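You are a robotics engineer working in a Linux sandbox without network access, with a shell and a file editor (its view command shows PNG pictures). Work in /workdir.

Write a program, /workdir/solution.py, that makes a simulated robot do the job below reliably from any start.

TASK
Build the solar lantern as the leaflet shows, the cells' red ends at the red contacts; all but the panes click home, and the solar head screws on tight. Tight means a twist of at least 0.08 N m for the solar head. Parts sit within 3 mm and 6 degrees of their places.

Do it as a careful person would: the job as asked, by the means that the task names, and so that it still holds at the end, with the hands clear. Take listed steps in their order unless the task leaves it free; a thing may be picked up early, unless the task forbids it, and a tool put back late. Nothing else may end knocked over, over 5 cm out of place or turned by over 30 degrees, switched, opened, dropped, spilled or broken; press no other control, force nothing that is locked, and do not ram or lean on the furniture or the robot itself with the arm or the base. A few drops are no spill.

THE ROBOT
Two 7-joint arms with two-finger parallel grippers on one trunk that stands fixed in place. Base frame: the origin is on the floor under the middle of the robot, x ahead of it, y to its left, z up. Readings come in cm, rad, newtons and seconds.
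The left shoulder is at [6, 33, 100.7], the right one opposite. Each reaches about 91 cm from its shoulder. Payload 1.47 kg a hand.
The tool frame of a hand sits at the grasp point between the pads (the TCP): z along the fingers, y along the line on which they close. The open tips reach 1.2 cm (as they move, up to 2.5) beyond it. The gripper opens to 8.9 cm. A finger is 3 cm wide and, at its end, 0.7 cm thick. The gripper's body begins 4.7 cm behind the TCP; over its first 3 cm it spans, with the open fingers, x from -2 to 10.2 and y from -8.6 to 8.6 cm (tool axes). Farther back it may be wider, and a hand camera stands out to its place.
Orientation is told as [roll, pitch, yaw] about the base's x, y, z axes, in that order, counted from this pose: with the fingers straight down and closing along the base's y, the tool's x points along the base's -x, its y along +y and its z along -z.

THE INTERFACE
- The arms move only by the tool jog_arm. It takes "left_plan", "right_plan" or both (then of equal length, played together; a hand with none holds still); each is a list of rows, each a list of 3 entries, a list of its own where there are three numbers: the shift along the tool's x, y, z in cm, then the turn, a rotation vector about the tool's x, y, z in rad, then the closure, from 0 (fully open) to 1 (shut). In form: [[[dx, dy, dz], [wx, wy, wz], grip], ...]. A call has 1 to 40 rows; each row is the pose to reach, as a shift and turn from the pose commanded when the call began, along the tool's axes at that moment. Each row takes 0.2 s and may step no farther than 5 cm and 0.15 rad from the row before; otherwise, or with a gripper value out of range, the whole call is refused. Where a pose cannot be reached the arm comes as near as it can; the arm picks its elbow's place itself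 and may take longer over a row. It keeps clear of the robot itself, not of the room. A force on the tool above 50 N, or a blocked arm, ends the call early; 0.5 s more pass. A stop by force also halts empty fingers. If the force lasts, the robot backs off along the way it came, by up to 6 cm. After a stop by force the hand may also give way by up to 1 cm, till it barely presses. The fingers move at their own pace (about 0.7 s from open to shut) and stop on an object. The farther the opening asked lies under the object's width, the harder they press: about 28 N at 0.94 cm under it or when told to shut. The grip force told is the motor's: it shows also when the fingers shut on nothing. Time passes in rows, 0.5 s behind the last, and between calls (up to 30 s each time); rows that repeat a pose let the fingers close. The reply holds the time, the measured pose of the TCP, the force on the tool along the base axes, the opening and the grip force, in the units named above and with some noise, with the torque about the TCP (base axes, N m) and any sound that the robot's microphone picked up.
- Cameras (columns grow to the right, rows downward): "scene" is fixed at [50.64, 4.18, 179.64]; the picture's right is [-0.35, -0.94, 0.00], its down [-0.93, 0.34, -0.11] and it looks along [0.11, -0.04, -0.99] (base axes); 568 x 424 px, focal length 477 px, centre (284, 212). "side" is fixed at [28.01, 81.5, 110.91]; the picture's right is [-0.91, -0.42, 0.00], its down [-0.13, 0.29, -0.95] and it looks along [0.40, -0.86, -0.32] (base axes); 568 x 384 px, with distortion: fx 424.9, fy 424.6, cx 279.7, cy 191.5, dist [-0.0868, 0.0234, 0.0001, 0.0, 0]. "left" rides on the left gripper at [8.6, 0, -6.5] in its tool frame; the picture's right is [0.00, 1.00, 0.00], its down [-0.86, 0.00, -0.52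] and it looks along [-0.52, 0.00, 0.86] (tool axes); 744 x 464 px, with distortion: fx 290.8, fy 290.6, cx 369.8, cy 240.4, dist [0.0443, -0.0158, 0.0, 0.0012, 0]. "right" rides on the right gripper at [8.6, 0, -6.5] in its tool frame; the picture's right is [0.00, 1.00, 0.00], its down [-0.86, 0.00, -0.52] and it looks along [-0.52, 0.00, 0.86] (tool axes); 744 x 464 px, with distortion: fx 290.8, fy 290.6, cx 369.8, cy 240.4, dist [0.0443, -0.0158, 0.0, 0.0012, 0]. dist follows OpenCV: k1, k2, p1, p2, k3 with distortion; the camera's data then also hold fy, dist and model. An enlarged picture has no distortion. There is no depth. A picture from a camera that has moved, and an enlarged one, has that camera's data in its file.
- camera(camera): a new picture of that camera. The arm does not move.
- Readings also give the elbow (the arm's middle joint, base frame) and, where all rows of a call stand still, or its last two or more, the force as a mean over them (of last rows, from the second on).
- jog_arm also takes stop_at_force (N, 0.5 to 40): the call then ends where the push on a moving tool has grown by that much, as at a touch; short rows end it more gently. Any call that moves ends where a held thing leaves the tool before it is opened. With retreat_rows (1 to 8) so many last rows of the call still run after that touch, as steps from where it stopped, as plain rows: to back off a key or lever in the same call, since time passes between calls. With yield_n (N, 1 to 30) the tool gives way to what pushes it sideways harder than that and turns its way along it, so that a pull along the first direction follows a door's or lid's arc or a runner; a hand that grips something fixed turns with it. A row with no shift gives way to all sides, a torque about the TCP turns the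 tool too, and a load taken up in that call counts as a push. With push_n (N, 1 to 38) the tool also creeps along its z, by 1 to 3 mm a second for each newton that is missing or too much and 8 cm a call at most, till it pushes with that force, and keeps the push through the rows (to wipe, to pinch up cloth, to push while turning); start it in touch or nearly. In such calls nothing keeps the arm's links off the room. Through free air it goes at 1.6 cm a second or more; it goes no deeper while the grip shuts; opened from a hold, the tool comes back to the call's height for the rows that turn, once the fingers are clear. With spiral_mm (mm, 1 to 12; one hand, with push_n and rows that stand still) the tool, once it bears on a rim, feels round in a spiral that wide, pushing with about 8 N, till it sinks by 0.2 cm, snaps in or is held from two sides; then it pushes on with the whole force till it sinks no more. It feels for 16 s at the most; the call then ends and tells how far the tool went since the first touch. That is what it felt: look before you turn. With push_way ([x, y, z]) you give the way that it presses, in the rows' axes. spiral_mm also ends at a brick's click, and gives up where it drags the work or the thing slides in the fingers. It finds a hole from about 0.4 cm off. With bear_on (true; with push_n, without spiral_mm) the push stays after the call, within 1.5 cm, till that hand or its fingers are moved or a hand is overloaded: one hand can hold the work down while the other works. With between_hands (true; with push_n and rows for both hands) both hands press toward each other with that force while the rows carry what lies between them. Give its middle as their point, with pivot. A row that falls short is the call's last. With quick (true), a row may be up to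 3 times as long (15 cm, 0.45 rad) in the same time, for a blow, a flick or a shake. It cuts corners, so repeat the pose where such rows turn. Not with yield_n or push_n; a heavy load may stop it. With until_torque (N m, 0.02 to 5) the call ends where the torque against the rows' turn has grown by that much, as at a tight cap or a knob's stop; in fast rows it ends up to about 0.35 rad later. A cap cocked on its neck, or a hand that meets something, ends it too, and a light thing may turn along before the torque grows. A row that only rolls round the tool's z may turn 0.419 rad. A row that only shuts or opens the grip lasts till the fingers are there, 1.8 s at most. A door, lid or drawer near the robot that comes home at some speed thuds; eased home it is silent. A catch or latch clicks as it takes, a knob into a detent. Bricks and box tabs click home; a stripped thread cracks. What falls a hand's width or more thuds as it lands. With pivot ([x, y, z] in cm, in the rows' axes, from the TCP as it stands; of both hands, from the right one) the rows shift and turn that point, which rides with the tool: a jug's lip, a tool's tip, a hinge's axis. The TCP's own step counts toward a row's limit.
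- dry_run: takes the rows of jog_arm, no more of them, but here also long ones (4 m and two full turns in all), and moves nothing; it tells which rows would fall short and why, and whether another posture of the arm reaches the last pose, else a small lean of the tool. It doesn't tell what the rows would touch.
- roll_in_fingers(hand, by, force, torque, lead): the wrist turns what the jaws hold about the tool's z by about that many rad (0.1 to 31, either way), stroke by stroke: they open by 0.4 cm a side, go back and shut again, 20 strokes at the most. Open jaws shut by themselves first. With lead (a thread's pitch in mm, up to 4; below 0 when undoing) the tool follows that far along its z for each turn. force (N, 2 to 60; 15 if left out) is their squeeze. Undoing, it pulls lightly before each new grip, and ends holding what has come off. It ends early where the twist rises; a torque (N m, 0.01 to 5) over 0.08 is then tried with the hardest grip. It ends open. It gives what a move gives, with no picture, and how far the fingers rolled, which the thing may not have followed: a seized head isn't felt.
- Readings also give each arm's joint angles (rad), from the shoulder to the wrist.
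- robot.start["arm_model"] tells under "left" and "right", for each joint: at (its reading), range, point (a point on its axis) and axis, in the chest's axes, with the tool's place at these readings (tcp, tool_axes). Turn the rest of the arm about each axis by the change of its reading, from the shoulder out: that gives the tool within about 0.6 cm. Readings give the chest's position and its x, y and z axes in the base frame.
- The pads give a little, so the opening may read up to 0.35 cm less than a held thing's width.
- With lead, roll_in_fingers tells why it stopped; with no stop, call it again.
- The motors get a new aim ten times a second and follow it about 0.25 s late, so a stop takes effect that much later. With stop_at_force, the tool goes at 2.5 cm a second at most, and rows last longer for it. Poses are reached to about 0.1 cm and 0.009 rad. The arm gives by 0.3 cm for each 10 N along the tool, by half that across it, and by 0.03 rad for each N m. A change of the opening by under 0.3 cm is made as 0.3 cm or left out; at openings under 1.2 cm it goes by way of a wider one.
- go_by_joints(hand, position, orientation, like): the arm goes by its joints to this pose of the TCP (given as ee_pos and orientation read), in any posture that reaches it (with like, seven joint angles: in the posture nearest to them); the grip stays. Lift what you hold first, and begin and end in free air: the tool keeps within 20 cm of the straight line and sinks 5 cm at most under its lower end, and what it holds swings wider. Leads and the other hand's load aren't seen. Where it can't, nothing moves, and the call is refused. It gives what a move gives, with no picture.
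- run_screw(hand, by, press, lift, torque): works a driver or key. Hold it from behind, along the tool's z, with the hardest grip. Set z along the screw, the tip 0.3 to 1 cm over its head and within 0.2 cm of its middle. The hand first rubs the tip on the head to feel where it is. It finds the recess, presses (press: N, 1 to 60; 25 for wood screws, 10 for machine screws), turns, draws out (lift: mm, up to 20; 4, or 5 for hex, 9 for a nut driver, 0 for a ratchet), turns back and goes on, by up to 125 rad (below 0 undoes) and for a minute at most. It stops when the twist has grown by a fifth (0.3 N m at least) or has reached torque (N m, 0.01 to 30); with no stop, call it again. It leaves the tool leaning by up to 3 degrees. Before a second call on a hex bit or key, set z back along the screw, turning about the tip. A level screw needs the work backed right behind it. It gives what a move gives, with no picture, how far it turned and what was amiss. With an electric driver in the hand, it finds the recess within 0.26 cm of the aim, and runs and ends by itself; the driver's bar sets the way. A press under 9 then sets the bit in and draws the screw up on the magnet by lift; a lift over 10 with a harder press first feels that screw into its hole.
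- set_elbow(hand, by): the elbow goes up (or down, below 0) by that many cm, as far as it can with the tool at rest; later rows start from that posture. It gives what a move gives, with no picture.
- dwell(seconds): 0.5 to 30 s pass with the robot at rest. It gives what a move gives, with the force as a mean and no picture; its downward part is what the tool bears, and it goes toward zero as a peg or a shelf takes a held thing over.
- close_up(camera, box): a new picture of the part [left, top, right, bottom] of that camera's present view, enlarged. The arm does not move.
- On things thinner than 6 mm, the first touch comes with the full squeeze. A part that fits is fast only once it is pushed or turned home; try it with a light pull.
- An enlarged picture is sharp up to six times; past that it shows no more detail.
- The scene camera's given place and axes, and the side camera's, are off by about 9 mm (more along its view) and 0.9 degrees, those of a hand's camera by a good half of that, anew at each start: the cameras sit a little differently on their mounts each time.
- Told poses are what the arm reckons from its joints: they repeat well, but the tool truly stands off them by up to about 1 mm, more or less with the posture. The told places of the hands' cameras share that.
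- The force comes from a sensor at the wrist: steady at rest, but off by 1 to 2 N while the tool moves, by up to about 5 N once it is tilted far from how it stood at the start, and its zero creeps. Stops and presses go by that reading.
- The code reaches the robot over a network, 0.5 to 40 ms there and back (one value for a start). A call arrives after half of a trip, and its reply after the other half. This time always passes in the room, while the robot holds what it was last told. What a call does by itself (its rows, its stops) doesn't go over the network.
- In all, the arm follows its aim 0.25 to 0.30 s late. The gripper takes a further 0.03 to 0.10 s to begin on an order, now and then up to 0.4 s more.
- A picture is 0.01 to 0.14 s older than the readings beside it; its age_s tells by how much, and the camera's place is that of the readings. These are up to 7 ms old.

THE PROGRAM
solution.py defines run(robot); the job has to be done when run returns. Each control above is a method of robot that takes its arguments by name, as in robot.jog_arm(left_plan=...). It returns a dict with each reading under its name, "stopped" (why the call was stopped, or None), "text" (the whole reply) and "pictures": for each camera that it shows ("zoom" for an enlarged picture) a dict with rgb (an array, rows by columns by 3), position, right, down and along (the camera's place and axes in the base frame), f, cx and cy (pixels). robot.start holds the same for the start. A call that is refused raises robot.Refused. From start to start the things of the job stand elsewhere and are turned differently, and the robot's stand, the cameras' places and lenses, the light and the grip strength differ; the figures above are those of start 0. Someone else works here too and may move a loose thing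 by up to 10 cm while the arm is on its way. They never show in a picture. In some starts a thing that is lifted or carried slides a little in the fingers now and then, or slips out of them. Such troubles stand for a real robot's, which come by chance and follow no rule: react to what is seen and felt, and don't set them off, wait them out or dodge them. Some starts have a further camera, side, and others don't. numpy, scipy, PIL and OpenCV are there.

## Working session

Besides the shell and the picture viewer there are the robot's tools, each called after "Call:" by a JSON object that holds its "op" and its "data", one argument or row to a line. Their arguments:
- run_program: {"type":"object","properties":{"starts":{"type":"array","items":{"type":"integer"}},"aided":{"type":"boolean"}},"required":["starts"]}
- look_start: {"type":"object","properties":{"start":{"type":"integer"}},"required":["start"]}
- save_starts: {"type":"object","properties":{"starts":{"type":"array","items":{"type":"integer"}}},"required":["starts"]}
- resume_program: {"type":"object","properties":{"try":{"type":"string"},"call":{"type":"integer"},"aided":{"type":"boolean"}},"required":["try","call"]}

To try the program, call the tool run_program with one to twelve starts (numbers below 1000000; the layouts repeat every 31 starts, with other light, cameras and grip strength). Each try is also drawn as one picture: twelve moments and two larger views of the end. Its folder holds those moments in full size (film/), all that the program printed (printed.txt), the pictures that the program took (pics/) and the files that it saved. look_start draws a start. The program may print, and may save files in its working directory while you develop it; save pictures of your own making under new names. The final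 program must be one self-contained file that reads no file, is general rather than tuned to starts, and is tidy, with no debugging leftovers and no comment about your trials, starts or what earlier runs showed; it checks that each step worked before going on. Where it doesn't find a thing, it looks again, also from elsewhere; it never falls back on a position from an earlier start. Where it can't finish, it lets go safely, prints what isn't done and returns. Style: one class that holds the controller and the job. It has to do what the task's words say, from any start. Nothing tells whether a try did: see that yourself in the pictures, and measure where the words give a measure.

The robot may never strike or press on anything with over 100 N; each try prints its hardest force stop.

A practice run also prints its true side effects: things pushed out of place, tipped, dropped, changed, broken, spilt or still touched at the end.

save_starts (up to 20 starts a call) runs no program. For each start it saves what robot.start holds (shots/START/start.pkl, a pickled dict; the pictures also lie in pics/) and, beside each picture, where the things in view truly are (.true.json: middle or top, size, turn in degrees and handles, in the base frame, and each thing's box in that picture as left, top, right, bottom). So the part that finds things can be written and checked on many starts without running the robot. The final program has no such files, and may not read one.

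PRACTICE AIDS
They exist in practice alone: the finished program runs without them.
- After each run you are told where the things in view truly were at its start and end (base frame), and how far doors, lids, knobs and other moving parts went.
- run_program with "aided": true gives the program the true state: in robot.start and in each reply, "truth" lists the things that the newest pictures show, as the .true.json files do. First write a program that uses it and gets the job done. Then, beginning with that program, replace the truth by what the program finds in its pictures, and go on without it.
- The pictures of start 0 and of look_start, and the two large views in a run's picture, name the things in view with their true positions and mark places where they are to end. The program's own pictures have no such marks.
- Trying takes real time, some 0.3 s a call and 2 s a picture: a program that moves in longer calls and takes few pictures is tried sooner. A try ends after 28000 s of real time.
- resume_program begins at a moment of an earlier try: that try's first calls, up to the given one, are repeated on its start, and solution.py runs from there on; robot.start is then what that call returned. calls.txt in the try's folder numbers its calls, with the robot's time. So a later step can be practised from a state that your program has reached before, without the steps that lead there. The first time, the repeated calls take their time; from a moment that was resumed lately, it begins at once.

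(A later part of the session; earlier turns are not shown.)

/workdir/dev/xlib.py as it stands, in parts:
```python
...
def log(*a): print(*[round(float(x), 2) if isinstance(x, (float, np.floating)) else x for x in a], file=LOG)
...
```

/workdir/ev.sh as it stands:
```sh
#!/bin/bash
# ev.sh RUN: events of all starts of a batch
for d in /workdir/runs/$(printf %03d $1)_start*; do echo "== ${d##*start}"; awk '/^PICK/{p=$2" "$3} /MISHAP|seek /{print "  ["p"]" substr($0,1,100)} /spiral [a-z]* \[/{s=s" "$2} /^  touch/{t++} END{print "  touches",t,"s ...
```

Call:
{"op": "run_program", "data": {
  "starts": [53,54,55,56,57,58,59,60,61,62]
}}

```text
start 53: the program ran to its end; ended at 756 s after 373 calls; force stops 0; side effects: none; picture: runs/022_start53/film.png
truly, at the start (base frame, cm): lantern base middle [58.3, 1.8, 75.8], turned -170.0 degrees; lantern pane middle [53.6, -11.3, 79.6], turned 17.0 degrees; lantern pane middle [54.9, -15.5, 79.6], turned 17.0 degrees; lantern pane middle [56.2, -19.7, 79.6], turned 17.0 degrees; lantern pane middle [57.5, -23.9, 79.6], turned 17.0 degrees; rechargeable cell middle [36.0, 14.4, 75.2], turned -103.0 degrees; rechargeable cell middle [40.1, 13.5, 75.2], turned -103.0 degrees; battery cover middle [42.7, 0.5, 74.9], turned -62.0 degrees; electric candle middle [40.9, -11.1, 75.7], turned 27.0 degrees; corner post middle [38.8, -20.3, 80.6], turned -94.0 degrees; corner post middle [38.5, -25.1, 80.6], turned -94.0 degrees; corner post middle [38.2, -29.9, 80.6], turned -94.0 degrees; corner post middle [37.9, -34.7, 80.6], turned -94.0 degrees; lantern roof middle [63.9, 26.8, 77.0], turned -151.0 degrees; solar head middle [45.7, 23.3, 75.1], turned -95.0 degrees; post holder middle [38.3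, -27.5, 75.1], turned -94.0 degrees
truly, at the end (base frame, cm): lantern base middle [56.0, 1.2, 75.8], turned 176.0 degrees; lantern pane middle [60.6, 0.8, 82.7], turned 86.0 degrees; lantern pane middle [55.6, -3.4, 82.7], turned -5.0 degrees; lantern pane middle [56.3, 5.8, 82.7], turned -4.0 degrees; lantern pane middle [51.5, 1.5, 82.7], turned 86.0 degrees; rechargeable cell middle [55.9, -0.4, 76.3], turned 175.0 degrees; rechargeable cell middle [56.2, 2.8, 76.3], turned 176.0 degrees; battery cover middle [56.0, 1.2, 78.2], turned -94.0 degrees; electric candle middle [56.0, 1.2, 81.1], turned -139.0 degrees; corner post middle [60.3, -3.8, 82.1], turned -95.0 degrees; corner post middle [61.0, 5.4, 82.1], turned -4.0 degrees; corner post middle [51.1, -3.0, 82.1], turned -94.0 degrees; corner post middle [51.8, 6.1, 82.1], turned -94.0 degrees; lantern roof middle [56.0, 1.2, 90.1], turned 175.0 degrees; solar head middle [56.0, 1.2, 93.0], turned 74.0 degrees; post holder middle [38.3, -27.5, 75.1], turned -94.0 degrees
The lantern is built.

start 54: the program ran to its end; ended at 1209 s after 510 calls; force stops 0; side effects: none; picture: runs/022_start54/film.png
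truly, at the start (base frame, cm): lantern base middle [69.0, 0.3, 75.8], turned 106.0 degrees; lantern pane middle [70.1, -28.3, 79.6], turned 5.0 degrees; lantern pane middle [70.5, -32.7, 79.6], turned 5.0 degrees; lantern pane middle [70.9, -37.0, 79.6], turned 5.0 degrees; lantern pane middle [71.3, -41.4, 79.6], turned 5.0 degrees; rechargeable cell middle [51.2, 13.6, 75.2], turned -122.0 degrees; rechargeable cell middle [54.7, 11.4, 75.2], turned -122.0 degrees; battery cover middle [53.8, -7.3, 74.9], turned -168.0 degrees; electric candle middle [76.5, -16.2, 75.7], turned -143.0 degrees; corner post middle [57.9, -21.1, 80.6], turned -93.0 degrees; corner post middle [57.7, -25.9, 80.6], turned -93.0 degrees; corner post middle [57.4, -30.7, 80.6], turned -93.0 degrees; corner post middle [57.2, -35.5, 80.6], turned -93.0 degrees; lantern roof middle [84.4, 17.7, 77.0], turned 5.0 degrees; solar head middle [68.5, 28.1, 75.1], turned 31.0 degrees; post holder middle [57.5, -28.3, 75.1], turned -93.0 degrees
truly, at the end (base frame, cm): lantern base middle [58.1, -4.0, 75.8], turned 90.0 degrees; lantern pane middle [62.7, -4.0, 82.7], turned 90.0 degrees; lantern pane middle [58.1, 0.6, 82.7], turned -1.0 degrees; lantern pane middle [58.1, -8.6, 82.7], turned -1.0 degrees; lantern pane middle [53.5, -4.0, 82.7], turned 89.0 degrees; rechargeable cell middle [59.7, -4.0, 76.3], turned 89.0 degrees; rechargeable cell middle [56.5, -3.9, 76.3], turned 89.0 degrees; battery cover middle [58.1, -4.0, 78.2], turned 180.0 degrees; electric candle middle [58.1, -4.0, 81.1], turned 66.0 degrees; corner post middle [62.7, 0.6, 82.1], turned 179.0 degrees; corner post middle [62.6, -8.6, 82.1], turned -90.0 degrees; corner post middle [53.5, 0.7, 82.1], turned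 -91.0 degrees; corner post middle [53.4, -8.5, 82.1], turned -91.0 degrees; lantern roof middle [57.0, 39.0, 77.0], turned 0.0 degrees; solar head middle [68.5, 28.1, 75.1], turned 31.0 degrees; post holder middle [57.5, -28.3, 75.1], turned -93.0 degrees
Stopped: the base is not to be seen. Not built in: roof, solar head.

start 55: the program ran to its end; ended at 765 s after 392 calls; force stops 0; side effects: none; picture: runs/022_start55/film.png
truly, at the start (base frame, cm): lantern base middle [65.1, 2.7, 75.8], turned -94.0 degrees; lantern pane middle [59.3, -21.2, 79.6], turned 29.0 degrees; lantern pane middle [61.5, -25.1, 79.6], turned 29.0 degrees; lantern pane middle [63.6, -28.9, 79.6], turned 29.0 degrees; lantern pane middle [65.7, -32.7, 79.6], turned 29.0 degrees; rechargeable cell middle [47.2, 15.2, 75.2], turned -103.0 degrees; rechargeable cell middle [51.3, 14.3, 75.2], turned -103.0 degrees; battery cover middle [44.9, 0.4, 74.9], turned 150.0 degrees; electric candle middle [53.8, -4.7, 75.7], turned 84.0 degrees; corner post middle [48.8, -19.7, 80.6], turned -91.0 degrees; corner post middle [48.7, -24.5, 80.6], turned -91.0 degrees; corner post middle [48.6, -29.3, 80.6], turned -91.0 degrees; corner post middle [48.5, -34.1, 80.6], turned -91.0 degrees; lantern roof middle [62.7, 29.1, 77.0], turned -151.0 degrees; solar head middle [48.1, 25.7, 75.1], turned 172.0 degrees; post holder middle [48.7, -26.9, 75.1], turned -91.0 degrees
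truly, at the end (base frame, cm): lantern base middle [58.3, -3.5, 75.8], turned -111.0 degrees; lantern pane middle [62.6, -5.1, 82.7], turned 70.0 degrees; lantern pane middle [59.8, 0.8, 82.7], turned -21.0 degrees; lantern pane middle [56.7, -7.9, 82.7], turned -20.0 degrees; lantern pane middle [54.0, -1.9, 82.7], turned 70.0 degrees; rechargeable cell middle [59.8, -4.1, 76.3], turned -110.0 degrees; rechargeable cell middle [56.8, -2.9, 76.3], turned -111.0 degrees; battery cover middle [58.3, -3.5, 78.2], turned 159.0 degrees; electric candle middle [58.3, -3.5, 81.1], turned -47.0 degrees; corner post middle [64.2, -0.8, 82.1], turned 159.0 degrees; corner post middle [61.0, -9.4, 82.1], turned -111.0 degrees; corner post middle [55.6, 2.4, 82.1], turned -111.0 degrees; corner post middle [52.4, -6.2, 82.1], turned -111.0 degrees; lantern roof middle [58.3, -3.5, 90.1], turned 160.0 degrees; solar head middle [58.3, -3.5, 93.0], turned -63.0 degrees; post holder middle [48.7, -26.9, 75.1], turned -91.0 degrees
The lantern is built.

start 56: the program ran to its end; ended at 746 s after 377 calls; force stops 0; side effects: none; picture: runs/022_start56/film.png
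truly, at the start (base frame, cm): lantern base middle [65.9, -2.7, 75.8], turned 155.0 degrees; lantern pane middle [72.5, -16.7, 79.6], turned -15.0 degrees; lantern pane middle [71.4, -20.9, 79.6], turned -15.0 degrees; lantern pane middle [70.2, -25.2, 79.6], turned -15.0 degrees; lantern pane middle [69.1, -29.4, 79.6], turned -15.0 degrees; rechargeable cell middle [59.7, 13.8, 75.2], turned -58.0 degrees; rechargeable cell middle [63.2, 16.0, 75.2], turned -58.0 degrees; battery cover middle [63.2, 30.4, 74.9], turned 159.0 degrees; electric candle middle [80.0, 8.5, 75.7], turned 122.0 degrees; corner post middle [54.5, -22.8, 80.6], turned -81.0 degrees; corner post middle [55.2, -27.6, 80.6], turned -81.0 degrees; corner post middle [55.9, -32.3, 80.6], turned -81.0 degrees; corner post middle [56.7, -37.0, 80.6], turned -81.0 degrees; lantern roof middle [79.7, 23.5, 77.0], turned 94.0 degrees; solar head middle [71.7, 11.5, 75.1], turned -180.0 degrees; post holder middle [55.6, -29.9, 75.1], turned -81.0 degrees
truly, at the end (base frame, cm): lantern base middle [58.8, -5.2, 75.8], turned 159.0 degrees; lantern pane middle [63.1, -6.8, 82.7], turned 69.0 degrees; lantern pane middle [57.1, -9.5, 82.7], turned -20.0 degrees; lantern pane middle [60.3, -0.9, 82.7], turned -20.0 degrees; lantern pane middle [54.4, -3.6, 82.7], turned 70.0 degrees; rechargeable cell middle [59.3, -3.7, 76.3], turned 160.0 degrees; rechargeable cell middle [58.2, -6.7, 76.3], turned 160.0 degrees; battery cover middle [58.8, -5.2, 78.2], turned 69.0 degrees; electric candle middle [58.8, -5.2, 81.1], turned 118.0 degrees; corner post middle [61.4, -11.1, 82.1], turned -111.0 degrees; corner post middle [64.7, -2.5, 82.1], turned -111.0 degrees; corner post middle [52.8, -7.9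, 82.1], turned -110.0 degrees; corner post middle [56.1, 0.7, 82.1], turned -110.0 degrees; lantern roof middle [58.8, -5.2, 90.1], turned 69.0 degrees; solar head middle [58.8, -5.2, 93.0], turned -44.0 degrees; post holder middle [55.6, -29.9, 75.1], turned -81.0 degrees
The lantern is built.

start 57: the program ran to its end; ended at 540 s after 298 calls; force stops 0; side effects: none; picture: runs/022_start57/film.png
truly, at the start (base frame, cm): lantern base middle [64.1, -4.1, 75.8], turned -96.0 degrees; lantern pane middle [60.0, -26.3, 79.6], turned 2.0 degrees; lantern pane middle [60.2, -30.7, 79.6], turned 2.0 degrees; lantern pane middle [60.3, -35.1, 79.6], turned 2.0 degrees; lantern pane middle [60.5, -39.5, 79.6], turned 2.0 degrees; rechargeable cell middle [47.1, 10.1, 75.2], turned -72.0 degrees; rechargeable cell middle [51.1, 11.4, 75.2], turned -72.0 degrees; battery cover middle [48.6, -9.6, 74.9], turned 107.0 degrees; electric candle middle [68.3, -19.9, 75.7], turned 0.0 degrees; corner post middle [48.1, -29.0, 80.6], turned -96.0 degrees; corner post middle [47.6, -33.8, 80.6], turned -96.0 degrees; corner post middle [47.2, -38.6, 80.6], turned -96.0 degrees; corner post middle [46.7, -43.4, 80.6], turned -96.0 degrees; lantern roof middle [69.1, 14.4, 77.0], turned -87.0 degrees; solar head middle [52.2, 25.4, 75.1], turned 44.0 degrees; cell rest middle [49.1, 10.7, 74.4], turned -72.0 degrees
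truly, at the end (base frame, cm): lantern base middle [55.6, -4.2, 75.8], turned -97.0 degrees; lantern pane middle [60.2, -4.7, 82.7], turned 83.0 degrees; lantern pane middle [56.1, 0.4, 82.7], turned -7.0 degrees; lantern pane middle [60.3, -35.0, 79.6], turned 2.0 degrees; lantern pane middle [60.5, -39.5, 79.6], turned 2.0 degrees; rechargeable cell middle [54.0, -4.0, 76.3], turned -97.0 degrees; rechargeable cell middle [57.2, -4.4, 76.3], turned -97.0 degrees; battery cover middle [55.6, -4.2, 78.2], turned 84.0 degrees; electric candle middle [55.6, -4.1, 81.2], turned 70.0 degrees; corner post middle [60.7, -0.1, 82.1], turned -96.0 degrees; corner post middle [59.6, -9.3, 82.1], turned -96.0 degrees; corner post middle [51.5, 0.9, 82.1], turned -97.0 degrees; corner post middle [50.5, -8.2, 82.1], turned 173.0 degrees; lantern roof middle [69.1, 14.4, 77.0], turned -87.0 degrees; solar head middle [52.2, 25.4, 75.1], turned 44.0 degrees; pane holder middle [60.2, -32.7, 75.2], turned -88.0 degrees
EXC ValueError('cannot reshape array of size 1 into shape (12122,1,4)')

start 58: the program ran to its end; ended at 708 s after 348 calls; force stops 0; side effects: none; picture: runs/022_start58/film.png
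truly, at the start (base frame, cm): lantern base middle [63.5, 2.1, 75.8], turned -68.0 degrees; lantern pane middle [67.4, -21.0, 79.6], turned -16.0 degrees; lantern pane middle [66.2, -25.2, 79.6], turned -16.0 degrees; lantern pane middle [65.0, -29.4, 79.6], turned -16.0 degrees; lantern pane middle [63.7, -33.7, 79.6], turned -16.0 degrees; rechargeable cell middle [47.6, 19.7, 75.2], turned -100.0 degrees; rechargeable cell middle [51.7, 19.0, 75.2], turned -100.0 degrees; battery cover middle [46.1, 7.7, 74.9], turned -147.0 degrees; electric candle middle [66.4, -12.7, 75.7], turned 180.0 degrees; corner post middle [51.6, -23.3, 80.6], turned -107.0 degrees; corner post middle [50.2, -27.9, 80.6], turned -107.0 degrees; corner post middle [48.8, -32.5, 80.6], turned -107.0 degrees; corner post middle [47.4, -37.1, 80.6], turned -107.0 degrees; lantern roof middle [63.9, 22.1, 77.0], turned -87.0 degrees; solar head middle [49.8, 36.4, 75.1], turned 173.0 degrees; post holder middle [49.5, -30.2, 75.1], turned -107.0 degrees
truly, at the end (base frame, cm): lantern base middle [57.1, -1.8, 75.8], turned -20.0 degrees; lantern pane middle [61.5, -3.3, 82.7], turned 71.0 degrees; lantern pane middle [55.6, -6.2, 82.7], turned -20.0 degrees; lantern pane middle [58.7, 2.5, 82.7], turned -20.0 degrees; lantern pane middle [52.8, -0.3, 82.7], turned 70.0 degrees; rechargeable cell middle [56.6, -3.3, 76.3], turned -20.0 degrees; rechargeable cell middle [57.7, -0.3, 76.3], turned -20.0 degrees; battery cover middle [57.1, -1.8, 78.2], turned 160.0 degrees; electric candle middle [57.2, -1.8, 81.1], turned 24.0 degrees; corner post middle [59.9, -7.7, 82.1], turned 161.0 degrees; corner post middle [63.0, 1.0, 82.1], turned 160.0 degrees; corner post middle [51.3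, -4.6, 82.1], turned 160.0 degrees; corner post middle [54.4, 4.1, 82.1], turned -110.0 degrees; lantern roof middle [57.1, -1.8, 90.1], turned -110.0 degrees; solar head middle [57.1, -1.8, 93.0], turned -70.0 degrees; post holder middle [49.5, -30.2, 75.1], turned -107.0 degrees
The lantern is built.

start 59: the program ran to its end; ended at 734 s after 375 calls; force stops 0; side effects: none; picture: runs/022_start59/film.png
truly, at the start (base frame, cm): lantern base middle [69.3, -7.5, 75.8], turned -171.0 degrees; lantern pane middle [58.2, -21.9, 79.6], turned 22.0 degrees; lantern pane middle [59.9, -25.9, 79.6], turned 22.0 degrees; lantern pane middle [61.6, -30.0, 79.6], turned 22.0 degrees; lantern pane middle [63.2, -34.1, 79.6], turned 22.0 degrees; rechargeable cell middle [50.6, 14.0, 75.2], turned -58.0 degrees; rechargeable cell middle [54.1, 16.2, 75.2], turned -58.0 degrees; battery cover middle [55.0, -1.2, 74.9], turned 12.0 degrees; electric candle middle [44.4, -2.9, 75.7], turned -101.0 degrees; corner post middle [45.3, -23.3, 80.6], turned -94.0 degrees; corner post middle [45.0, -28.1, 80.6], turned -94.0 degrees; corner post middle [44.7, -32.9, 80.6], turned -94.0 degrees; corner post middle [44.4, -37.6, 80.6], turned -94.0 degrees; lantern roof middle [69.2, 29.6, 77.0], turned 56.0 degrees; solar head middle [68.4, 12.1, 75.1], turned 5.0 degrees; cell rest middle [52.4, 15.1, 74.4], turned -58.0 degrees
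truly, at the end (base frame, cm): lantern base middle [58.1, -5.0, 75.8], turned 163.0 degrees; lantern pane middle [62.6, -6.3, 82.7], turned 74.0 degrees; lantern pane middle [59.4, -0.6, 82.7], turned -16.0 degrees; lantern pane middle [56.9, -9.4, 82.7], turned -16.0 degrees; lantern pane middle [53.7, -3.8, 82.7], turned 74.0 degrees; rechargeable cell middle [57.7, -6.5, 76.3], turned 163.0 degrees; rechargeable cell middle [58.6, -3.5, 76.3], turned 163.0 degrees; battery cover middle [58.1, -5.0, 78.2], turned -17.0 degrees; electric candle middle [58.1, -5.0, 81.1], turned 50.0 degrees; corner post middle [63.8, -1.9, 82.1], turned 163.0 degrees; corner post middle [61.2, -10.7, 82.1], turned -107.0 degrees; corner post middle [55.0, 0.7, 82.1], turned -107.0 degrees; corner post middle [52.4, -8.1, 82.1], turned 164.0 degrees; lantern roof middle [58.1, -5.0, 90.1], turned -16.0 degrees; solar head middle [58.1, -5.0, 93.0], turned 133.0 degrees; post holder middle [44.9, -30.5, 75.1], turned -94.0 degrees
The lantern is built.

start 60: the program ran to its end; ended at 547 s after 305 calls; force stops 0; side effects: ln pane0 is still touched; picture: runs/022_start60/film.png
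truly, at the start (base frame, cm): lantern base middle [79.4, 3.8, 75.8], turned -61.0 degrees; lantern pane middle [73.1, -24.0, 79.6], turned 6.0 degrees; lantern pane middle [73.6, -28.4, 79.6], turned 6.0 degrees; lantern pane middle [74.0, -32.8, 79.6], turned 6.0 degrees; lantern pane middle [74.4, -37.1, 79.6], turned 6.0 degrees; rechargeable cell middle [60.3, 13.2, 75.2], turned -99.0 degrees; rechargeable cell middle [64.4, 12.6, 75.2], turned -99.0 degrees; battery cover middle [62.6, -1.4, 74.9], turned -111.0 degrees; electric candle middle [79.6, -14.8, 75.7], turned -61.0 degrees; corner post middle [62.5, -19.0, 80.6], turned -96.0 degrees; corner post middle [62.1, -23.8, 80.6], turned -96.0 degrees; corner post middle [61.6, -28.6, 80.6], turned -96.0 degrees; corner post middle [61.1, -33.4, 80.6], turned -96.0 degrees; lantern roof middle [73.5, 28.9, 77.0], turned -70.0 degrees; solar head middle [59.0, 33.3, 75.1], turned -176.0 degrees; post holder middle [61.8, -26.2, 75.1], turned -96.0 degrees
truly, at the end (base frame, cm): lantern base middle [63.2, 0.0, 75.8], turned -1.0 degrees; lantern pane middle [67.9, -0.1, 89.8], turned 89.0 degrees; lantern pane middle [73.6, -28.4, 79.6], turned 6.0 degrees; lantern pane middle [74.0, -32.8, 79.6], turned 6.0 degrees; lantern pane middle [74.4, -37.1, 79.6], turned 6.0 degrees; rechargeable cell middle [63.2, 1.6, 76.3], turned 0.0 degrees; rechargeable cell middle [63.2, -1.6, 76.3], turned 0.0 degrees; battery cover middle [63.2, 0.0, 78.2], turned -91.0 degrees; electric candle middle [63.3, 0.0, 81.3], turned 55.0 degrees; corner post middle [67.8, 4.5, 82.1], turned 179.0 degrees; corner post middle [67.8, -4.7, 82.1], turned 179.0 degrees; corner post middle [58.6, 4.6, 82.1], turned -91.0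 degrees; corner post middle [58.6, -4.6, 82.1], turned -91.0 degrees; lantern roof middle [73.5, 28.9, 77.0], turned -70.0 degrees; solar head middle [59.0, 33.3, 75.1], turned -176.0 degrees; cell rest middle [62.4, 12.9, 74.4], turned -99.0 degrees
EXC ValueError('cannot reshape array of size 1 into shape (11635,1,4)')

start 61: the program ran to its end; ended at 809 s after 411 calls; force stops 0; side effects: none; picture: runs/022_start61/film.png
truly, at the start (base frame, cm): lantern base middle [68.5, -0.9, 75.8], turned -86.0 degrees; lantern pane middle [60.2, -18.7, 79.6], turned -13.0 degrees; lantern pane middle [59.1, -22.9, 79.6], turned -13.0 degrees; lantern pane middle [58.1, -27.2, 79.6], turned -13.0 degrees; lantern pane middle [57.1, -31.5, 79.6], turned -13.0 degrees; rechargeable cell middle [47.0, 9.8, 75.2], turned -105.0 degrees; rechargeable cell middle [51.1, 8.7, 75.2], turned -105.0 degrees; battery cover middle [52.5, -3.5, 74.9], turned 0.0 degrees; electric candle middle [50.4, -40.0, 75.7], turned 5.0 degrees; corner post middle [44.8, -16.0, 80.6], turned -90.0 degrees; corner post middle [44.8, -20.8, 80.6], turned -90.0 degrees; corner post middle [44.9, -25.6, 80.6], turned -90.0 degrees; corner post middle [44.9, -30.4, 80.6], turned -90.0 degrees; lantern roof middle [65.9, 17.7, 77.0], turned 54.0 degrees; solar head middle [51.2, 33.7, 75.1], turned -11.0 degrees; cell rest middle [49.0, 9.3, 74.4], turned -105.0 degrees
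truly, at the end (base frame, cm): lantern base middle [56.8, -2.5, 75.8], turned -104.0 degrees; lantern pane middle [61.3, -3.7, 82.7], turned 76.0 degrees; lantern pane middle [57.9, 1.9, 82.7], turned -14.0 degrees; lantern pane middle [55.7, -7.1, 82.7], turned -14.0 degrees; lantern pane middle [52.3, -1.5, 82.7], turned 76.0 degrees; rechargeable cell middle [58.4, -3.0, 76.3], turned -105.0 degrees; rechargeable cell middle [55.3, -2.2, 76.3], turned -104.0 degrees; battery cover middle [56.8, -2.5, 78.2], turned -14.0 degrees; electric candle middle [56.8, -2.5, 81.2], turned 92.0 degrees; corner post middle [62.4, 0.8, 82.1], turned 166.0 degrees; corner post middle [60.1, -8.1, 82.1], turned 166.0 degrees; corner post middle [53.5, 3.0, 82.1], turned -105.0 degrees; corner post middle [51.2, -5.9, 82.1], turned -104.0 degrees; lantern roof middle [56.8, -2.5, 90.1], turned -15.0 degrees; solar head middle [56.8, -2.5, 93.0], turned 113.0 degrees; post holder middle [44.8, -23.2, 75.1], turned -90.0 degrees
The lantern is built.

start 62: the program ran to its end; ended at 749 s after 391 calls; force stops 0; side effects: none; picture: runs/022_start62/film.png
truly, at the start (base frame, cm): lantern base middle [79.0, -4.8, 75.8], turned 166.0 degrees; lantern pane middle [69.2, -22.8, 79.6], turned -2.0 degrees; lantern pane middle [69.0, -27.2, 79.6], turned -2.0 degrees; lantern pane middle [68.9, -31.6, 79.6], turned -2.0 degrees; lantern pane middle [68.7, -36.0, 79.6], turned -2.0 degrees; rechargeable cell middle [68.7, 20.9, 75.2], turned -86.0 degrees; rechargeable cell middle [72.9, 21.2, 75.2], turned -86.0 degrees; battery cover middle [64.4, 8.8, 74.9], turned -57.0 degrees; electric candle middle [80.0, -19.0, 75.7], turned 23.0 degrees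; corner post middle [55.4, -11.8, 80.6], turned -88.0 degrees; corner post middle [55.6, -16.6, 80.6], turned -88.0 degrees; corner post middle [55.7, -21.4, 80.6], turned -88.0 degrees; corner post middle [55.9, -26.2, 80.6], turned -88.0 degrees; lantern roof middle [75.7, 34.8, 77.0], turned -89.0 degrees; solar head middle [58.3, 39.3, 75.1], turned 155.0 degrees; cell rest middle [70.8, 21.0, 74.4], turned -86.0 degrees
truly, at the end (base frame, cm): lantern base middle [59.2, -1.0, 75.8], turned -95.0 degrees; lantern pane middle [63.8, -1.4, 82.7], turned 85.0 degrees; lantern pane middle [59.6, 3.6, 82.7], turned -5.0 degrees; lantern pane middle [58.8, -5.6, 82.7], turned -5.0 degrees; lantern pane middle [54.6, -0.6, 82.7], turned 85.0 degrees; rechargeable cell middle [57.6, -0.9, 76.3], turned -95.0 degrees; rechargeable cell middle [60.8, -1.2, 76.3], turned -95.0 degrees; battery cover middle [59.2, -1.0, 78.2], turned -95.0 degrees; electric candle middle [59.2, -1.0, 81.1], turned -153.0 degrees; corner post middle [64.1, 3.2, 82.1], turned 175.0 degrees; corner post middle [63.4, -6.0, 82.1], turned 175.0 degrees; corner post middle [55.0, 3.9, 82.1], turned -95.0 degrees; corner post middle [54.2, -5.2, 82.1], turned -95.0 degrees; lantern roof middle [59.2, -1.0, 90.1], turned -95.0 degrees; solar head middle [59.2, -1.0, 93.0], turned -65.0 degrees; post holder middle [55.7, -19.0, 75.1], turned -89.0 degrees
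The lantern is built.
```

```bash
cd /workdir && N=14 ./ev.sh 22
```

```text
== 53
  [post right]  MISHAP 330.4 there is no clear way for the arm
  [post right]  MISHAP 332.6 there is no clear way for the arm
  touches 14 spirals 
== 54
  [roof left]  MISHAP 655.3 the base is not where it was
  [roof left]  seek base [58.17 -3.85 74.09]
  [roof left]  MISHAP 802.3 the base is not to be seen
  [roof left]  seek base [58.17 -3.85 74.09]
  [roof left]  seek found [58.16 -3.87 73.99  0.    0.    1.56]
  [roof left]  MISHAP 827.6 the base is not where it was
  [roof left]  seek base [58.16 -3.87 73.99]
  [roof left]  MISHAP 996.1 the base is not to be seen
  [roof left]  seek base [58.16 -3.87 73.99]
  [roof left]  seek found [58.17 -3.88 73.98  0.    0.    1.56]
  [roof left]  MISHAP 1023.5 the base is not where it was
  [roof left]  seek base [58.17 -3.88 73.98]
  [roof left]  MISHAP 1186.8 the base is not to be seen
  touches 12 spirals 
== 55
  [candle right]  MISHAP 259.2 it found no way there; nothing moved
  [candle right]  MISHAP 260.6 it found no way there; nothing moved
  [roof left]  MISHAP 638.5 the roof is not where it was
  [roof left]  seek roof [62.82 29.23 73.93]
  [roof left]  seek found [66.36 33.8  73.92 -0.    0.    0.49]
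  touches 14 spirals 
== 56
  [candle left]  MISHAP 246.7 it found no way there; nothing moved
  [candle left]  MISHAP 247.8 it found no way there; nothing moved
  touches 15 spirals  candle
== 57
  [base right]  MISHAP 135.2 the base is not where it was
  [base right]  seek base [63.98 -4.07 74.02]
  [base right]  seek found [55.5  -4.29 74.02 -0.   -0.   -1.69]
  [pane right]  MISHAP 539.0 stopped in row 4 (right hand): the held thing left the tool; the commanded pose is no
  [pane right]  seek pane [ 60.35 -34.72  81.49]
  [pane right]    def seek(s, t): log('  seek', t.kind.name, t.pose[:3, 3]); super().seek(t); log('  seek found', 
  touches 10 spirals 
== 58
  touches 14 spirals 
== 59
  touches 14 spirals 
== 60
  [candle left]  MISHAP 310.4 it found no way there; nothing moved
  [pane right]  MISHAP 517.7 the pane is not in its seat
  [pane right]  seek pane [67.84  0.01 77.84]
  [pane right]  seek found [67.71  0.25 77.73  0.02 -0.02  1.56]
  [pane right]  MISHAP 544.9 there is no clear way for the arm
  touches 10 spirals  candle
== 61
  [candle left]  MISHAP 299.4 it found no way there; nothing moved
  [candle left]  MISHAP 300.6 it found no way there; nothing moved
  [solar head]  MISHAP 721.7 the solar head is not where it was
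  [solar head]  seek solar head [51.02 33.8  74.3 ]
  [solar head]  seek found [45.39 35.48 74.3  -0.    0.    0.3 ]
  touches 15 spirals  candle
== 62
  touches 15 spirals 
```

```bash
cd /workdir && f(){ grep -n "$2" -m1 -B$3 -A$4 runs/022_start$1/log.txt | cut -d- -f2- | grep -v "cand " | cut -c1-${5:-170}; echo; }; f 54 MISHAP 14 0; f 57 "left the tool" 6 8;  f 60 "MISHAP.*seat" 16 22; grep -A3 "EXC\|^ValueE" -B8 runs/022_start57/log.txt | grep File | cut -c1-90
```

```text
  placed pane [-0.08 -0.04 -0.31  0.   -0.01 -0.01]
PICK roof left call 347 [84.85 17.87 73.98] -> [58.19 -3.79 87.19] cost 3.49
    348 638s jog_ l [ 35.49   2.97 108.09] F [-0.9  0.8  0.9] w 5.36 j3 0.01  
    349 640s go_b r [ 41.96 -32.02 104.98] F [-1.   0.8  0.3] w 1.0 j3 -0.0  
    350 644s go_b l [84.62 17.94 85.  ] F [-0.6  0.5  0.9] w 5.36 j3 -0.01  
      fit roof [82] [-0.49 -0.04  0.07  0.    0.    0.  ] 0.71
    352 645s jog_ l [84.16 17.75 84.36] F [-0.9  0.7  1. ] w 5.36 j3 -0.01  
    353 647s jog_ l [84.15 17.74 81.03] F [-0.8  0.7  0.9] w 5.36 j3 -0.01 {'stop_at_force': 5} 
    354 648s jog_ l [84.15 17.75 81.04] F [-0.9  0.7  1. ] w 4.0 j3 -0.01  
    355 650s jog_ l [84.11 17.76 85.06] F [-0.7  0.8 -0.2] w 4.0 j3 -0.01  
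    356 652s jog_ l [84.18 17.7  98.41] F [-0.5  0.3  0. ] w 4.0 j3 -0.01  
    357 654s go_b l [57.94 -3.6  98.38] F [-0.7  0.7 -0.2] w 4.0 j3 0.03  
    358 655s jog_ l [57.96 -3.69 96.11] F [-0.8  0.8 -0.3] w 4.0 j3 0.03 {'stop_at_force': 8} 
      fit base [83] [0. 0. 0. 0. 0. 0.] 0.0
517:  MISHAP 655.3 the base is not where it was

    290 530s go_b r [ 60.32 -34.99  94.04] F [ 0.1 -0.2  0.3] w 1.68 j3 -0.0  
    291 533s jog_ r [ 60.57 -34.91  88.26] F [0.  0.  0.2] w 1.68 j3 -0.01 {'stop_at_force': 8} 
      fit pane rack [64] [-0.   -0.01 -0.03 -0.    0.   -0.  ] 0.87
    293 534s jog_ r [ 60.52 -34.97  87.39] F [ 0.  -0.1  0.3] w 1.68 j3 -0.01  
    294 536s jog_ r [ 60.5  -34.95  84.21] F [ 0.1 -0.3  0.3] w 1.68 j3 -0.0 {'stop_at_force': 5} 
    295 538s jog_ r [ 60.5  -34.96  84.2 ] F [-0.1 -0.6  0.3] w 0.29 j3 -0.0  
34.92  88.25] F [0.3 0.  0. ] w 0.0 j3 -0.0  ['stopped in row 4 (right hand): the held thing left the tool; the commanded pose is now the measured one']
  MISHAP 539.0 stopped in row 4 (right hand): the held thing left the tool; the commanded pose is now the measured one
    297 540s jog_ r [ 60.53 -34.92  91.21] F [0.1 0.1 0.2] w 0.0 j3 -0.0  
  seek pane [ 60.35 -34.72  81.49]
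Traceback (most recent call last):
  File "solution.py", line 1521, in run
    try: job(s)
         ~~~^^^
  File "solution.py", line 1524, in job

      fit pane [59, 60] [ 0.09 -0.   -0.18 -0.    0.   -0.  ] 0.7
      fit pane [59, 60] [ 0.09 -0.   -0.18 -0.    0.   -0.  ] 0.7
  align pane [ 0.14  0.35  0.02  0.    0.   -0.  ]
    281 503s jog_ r [67.77 -0.55 98.86] F [ 0.1  0.1 -0.6] w 0.28 j3 0.02  
      fit base [61] [-0.07 -0.01 -0.12 -0.    0.    0.  ] 0.87
      fit base [62] [-0.35 -0.01 -0.07  0.   -0.   -0.  ] 0.82
      fit pane [61, 62] [-0.04 -0.    0.08 -0.   -0.    0.  ] 0.75
      fit pane [61, 62] [-0.04 -0.    0.08 -0.   -0.    0.  ] 0.75
  align pane [0.03 0.   0.03 0.   0.   0.01]
    284 515s jog_ r [67.81 -0.52 87.59] F [0.2 0.3 0. ] w 0.28 j3 0.03 {'stop_at_force': 4} ['stopped in row 40 (right hand): touch']
  touch pane [0.06 0.06 0.06]
    285 516s jog_ r [67.81 -0.52 87.58] F [0. 0. 0.] w 1.0 j3 0.03  
    286 518s jog_ r [67.85 -0.64 91.89] F [ 0.2  0.1 -0.5] w 1.0 j3 0.04  
      fit base [63] [ 0.03 -0.   -0.    0.   -0.    0.  ] 0.84
      fit pane [63] [ 0.33 -0.01  0.59 -0.01  0.01  0.01] 0.88
  placed pane [ 0.33 -0.01  0.59 -0.01  0.01  0.01]
424:  MISHAP 517.7 the pane is not in its seat
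    288 520s jog_ r [67.85 -0.65 94.9 ] F [ 0.3  0.2 -0.4] w 1.0 j3 0.04  
  seek pane [67.84  0.01 77.84]
    289 524s go_b l [ 42.02  36.02 105.04] F [-0.1  0.4 -0.3] w 4.04 j3 -0.01  
    290 527s go_b r [ 68.93  -4.16 101.06] F [ 0.1 -0.1 -0.4] w 1.0 j3 -0.01  
    291 528s jog_ r [ 68.94  -4.2  101.09] F [ 0.   0.  -0.2] w 8.88 j3 -0.02  
    293 532s go_b r [ 54.07  -5.01 100.9 ] F [0.1 0.2 0.3] w 8.88 j3 0.04  
    295 534s go_b r [ 55.22  -2.44 100.99] F [-0.3  0.3  0.2] w 8.88 j3 -0.02  
    lodged pane True 0.12
    lodged pane False 0.78

  File "solution.py", line 933, in find
  File "solution.py", line 573, in likely_poses
  File "solution.py", line 557, in resemblance
```

```bash
cd /workdir && g(){ awk "/$2/{n++} n>=${6:-1}" runs/022_start$1/log.txt | head -$3 | grep -v "cand " | sed 's/F \[[^]]*\]//; s/stopped in row//; s/(.* hand)//' | cut -c1-${4:-150}; echo; }; g 60 "PICK candle" 62 140 | grep -v "fit "; g 53 "MISHAP" 1; grep -B4 -A4 -m1 MISHAP runs/022_start53/log.txt | cut -c1-140
```

```text
PICK candle right call 131 [ 77.67 -11.58  75.89] -> [59.49 26.51 75.89] cost 3.36
    132 267s jog_ r [ 42.01 -31.95 105.01]  w 4.8 j3 -0.0  
    133 268s jog_ l [63.08 -0.04 84.38]  w 2.76 j3 0.01  
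    134 270s go_b l [ 41.95  35.97 105.02]  w 2.76 j3 -0.0  
    135 272s go_b r [ 78.49 -14.59  84.97]  w 4.8 j3 -0.03  
    136 274s jog_ r [ 78.38 -14.68  81.94]  w 4.8 j3 -0.02 {'stop_at_force': 8} 
    138 276s jog_ r [ 78.31 -14.51  81.13]  w 4.8 j3 -0.03  
    139 278s jog_ r [ 78.32 -14.65  77.89]  w 4.8 j3 -0.02 {'stop_at_force': 5} 
    140 279s jog_ r [ 78.31 -14.66  77.87]  w 3.36 j3 -0.02  
    141 281s jog_ r [ 78.35 -14.68  81.91]  w 3.36 j3 -0.03  
    142 282s jog_ r [ 78.31 -14.63  85.34]  w 3.36 j3 -0.04  
    143 283s go_b r [61.05 23.83 85.34]  w 3.36 j3 -0.02  
    144 285s jog_ r [60.98 23.7  81.82]  w 3.36 j3 -0.03 {'stop_at_force': 8} 
    146 288s jog_ r [61.   23.85 79.36]  w 3.36 j3 -0.02 {'stop_at_force': 5} 
    147 290s jog_ r [60.99 23.89 77.89]  w 3.36 j3 -0.02 {'stop_at_force': 3} [' 11 : touch']
    148 292s jog_ r [60.9  23.8  77.88]  w 4.04 j3 -0.02  
    149 293s jog_ r [60.88 23.82 81.91]  w 4.04 j3 -0.03  
PICK candle left call 150 [59.6  26.63 75.89] -> [63.09 -0.06 77.85] cost 9.48
    151 294s jog_ l [ 41.99  36.03 105.04]  w 4.76 j3 -0.0  
    152 296s jog_ r [60.93 23.86 85.11]  w 4.04 j3 -0.03  
    153 298s go_b r [ 41.99 -32.04 104.98]  w 4.04 j3 -0.0  
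    154 301s go_b l [61.64 23.17 85.46]  w 4.76 j3 -0.01  
    155 303s jog_ l [61.8  23.23 82.35]  w 4.76 j3 -0.01 {'stop_at_force': 8} 
    157 304s jog_ l [61.99 22.8  81.4 ]  w 4.76 j3 -0.01  
    158 306s jog_ l [61.96 22.86 78.19]  w 4.76 j3 -0.01 {'stop_at_force': 5} 
    159 307s jog_ l [61.97 22.87 78.21]  w 3.32 j3 -0.01  
    160 309s jog_ l [62.   22.87 82.21]  w 3.32 j3 -0.02  
    161 310s jog_ l [57.08 23.71 88.27]  w 3.32 j3 0.01  
  MISHAP 310.4 it found no way there; nothing moved
    163 312s jog_ l [57.14 23.71 91.37]  w 3.32 j3 0.0  
PICK candle left call 164 [55.   27.18 88.93] -> [63.09 -0.06 77.85] cost 4.46
    165 316s go_b l [63.19  2.55 88.04]  w 3.32 j3 0.04  
    166 318s jog_ l [63.1   2.41 84.28]  w 3.32 j3 0.06 {'stop_at_force': 8} 
  align candle [ 0.26  0.1   0.04  0.   -0.01  0.  ]
    168 320s jog_ l [63.09  2.66 84.29]  w 3.32 j3 0.06  
  align candle [-0.  0.  0. -0.  0.  0.]
    170 323s jog_ l [63.1   2.66 82.74]  w 3.32 j3 0.07 {'stop_at_force': 4} [' 9 : touch']
  touch candle [ 0.02 -0.01  0.96]
    171 324s jog_ l [63.07  2.68 84.25]  w 3.32 j3 0.07  
  align candle [-0.02 -0.04 -0.04 -0.    0.    0.  ]
    173 327s jog_ l [63.12  2.66 82.82]  w 3.32 j3 0.07 {'stop_at_force': 4} [' 8 : touch']
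  touch candle [0.02 0.01 1.03]
    174 333s jog_ l [63.21  2.68 81.91]  w 3.32 j3 0.09 {'push_n': 8, 'spiral_mm': 3} ['the left tool went since the first touch: [0.09, 0.0
  spiral candle [0.11 0.03 0.12]
    175 334s jog_ l [63.21  2.68 81.9 ]  w 4.04 j3 0.09  
    176 336s jog_ l [63.23  2.68 89.18]  w 4.04 j3 0.08  

  MISHAP 330.4 there is no clear way for the arm

    166 325s jog_ r [ 38.69 -25.28  89.6 ] F [-0.3  0.  -0.1] w 3.0 j3 0.0  
    167 328s jog_ r [ 38.68 -25.19  86.46] F [-0.1 -0.2 -0.1] w 3.0 j3 0.0 {'stop_at_force': 5} 
    168 329s jog_ r [ 38.68 -25.19  86.46] F [ 0.  -0.2  0.1] w 1.59 j3 0.01  
    169 330s jog_ r [ 38.71 -25.18  90.49] F [-0.3 -0.1 -0.4] w 1.59 j3 0.01  
  MISHAP 330.4 there is no clear way for the arm
    170 333s jog_ r [ 38.72 -25.17  93.45] F [-0.4  0.  -0.4] w 1.59 j3 0.01  
      fit post [38] [ 0.01 -0.01  0.01  0.    0.   -0.01] 0.86
      fit post [38] [-0.06 -0.01  0.07  0.    0.01 -0.01] 0.89
PICK post right call 171 [ 38.48 -25.07  81.54] -> [60.59  5.61 75.9 ] cost 0.5
```

```bash
cd /workdir && python3 - <<'EOF'
import glob,re,collections,numpy as np
D=collections.defaultdict(list)
for f in glob.glob('runs/02[012]_*/log.txt'):
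    L=[l for l in open(f).read().splitlines() if not l.startswith('    ')]
    for i,l in enumerate(L):
        m=re.match(r'  touch ([a-z ]*) \[(.*)\]',l)
        if m: D[m.group(1)].append((float(m.group(2).split()[2]), 'ok' if L[i+1].split()[0] in ('press','placed') else L[i+1].split()[0]))
for k,v in D.items(): print(k,np.percentile([h for h,s in v if s=='ok'],[0,25,50,75,100]).round(2),len(v),[(h,s) for h,s in v if s!='ok'][:10])
EOF
grep -h "press" runs/022_*/log.txt | grep -v "^    " | awk '{print $2, ($NF=="snap")}' | sort | uniq -c; grep -h "placed pane" runs/022_*/log.txt | tr -d '[]' | awk '{printf "%s ", $5}'
```

```text
cell [0.41 0.47 0.5  0.52 0.58] 34 []
battery cover [-0.04  0.18  0.19  0.2   0.24] 16 []
candle [0.72 0.77 0.8  0.92 0.94] 24 [(1.12, 'align'), (1.08, 'align'), (1.05, 'spiral'), (1.26, 'align'), (1.06, 'spiral'), (1.01, 'align'), (1.1, 'spiral'), (1.07, 'align'), (1.04, 'spiral'), (1.04, 'align')]
post [0.03 0.08 0.1  0.13 0.16] 64 []
pane [-0.02  0.    0.01  0.06  0.2 ] 67 [(2.5, 'push'), (10.07, 'align'), (10.03, 'align'), (9.95, 'align'), (9.9, 'MISHAP'), (9.96, 'align'), (10.4, 'align'), (9.85, 'align'), (9.92, 'MISHAP')]
roof [0.08 0.14 0.2  0.25 0.32] 13 []
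solar head [0.53 0.56 0.57 0.59 0.61] 13 []
     63 12 0
     21 12 1
      8 20 0
     55 20 1
      8 30 1
0.13 0.11 0.08 0.03 0.07 0.02 0.01 -0.31 0.08 -0.03 0.07 0.03 -0.3 0.16 0.18 -0.29 -0.09 0.06 -0.41 -0.4 -0.37 -0.34 0.04 0.04 0.05 0.06 0.59 0.05 0.05 0.05 -0.01 -0.2 -0.13 0.01 -0.26 
```

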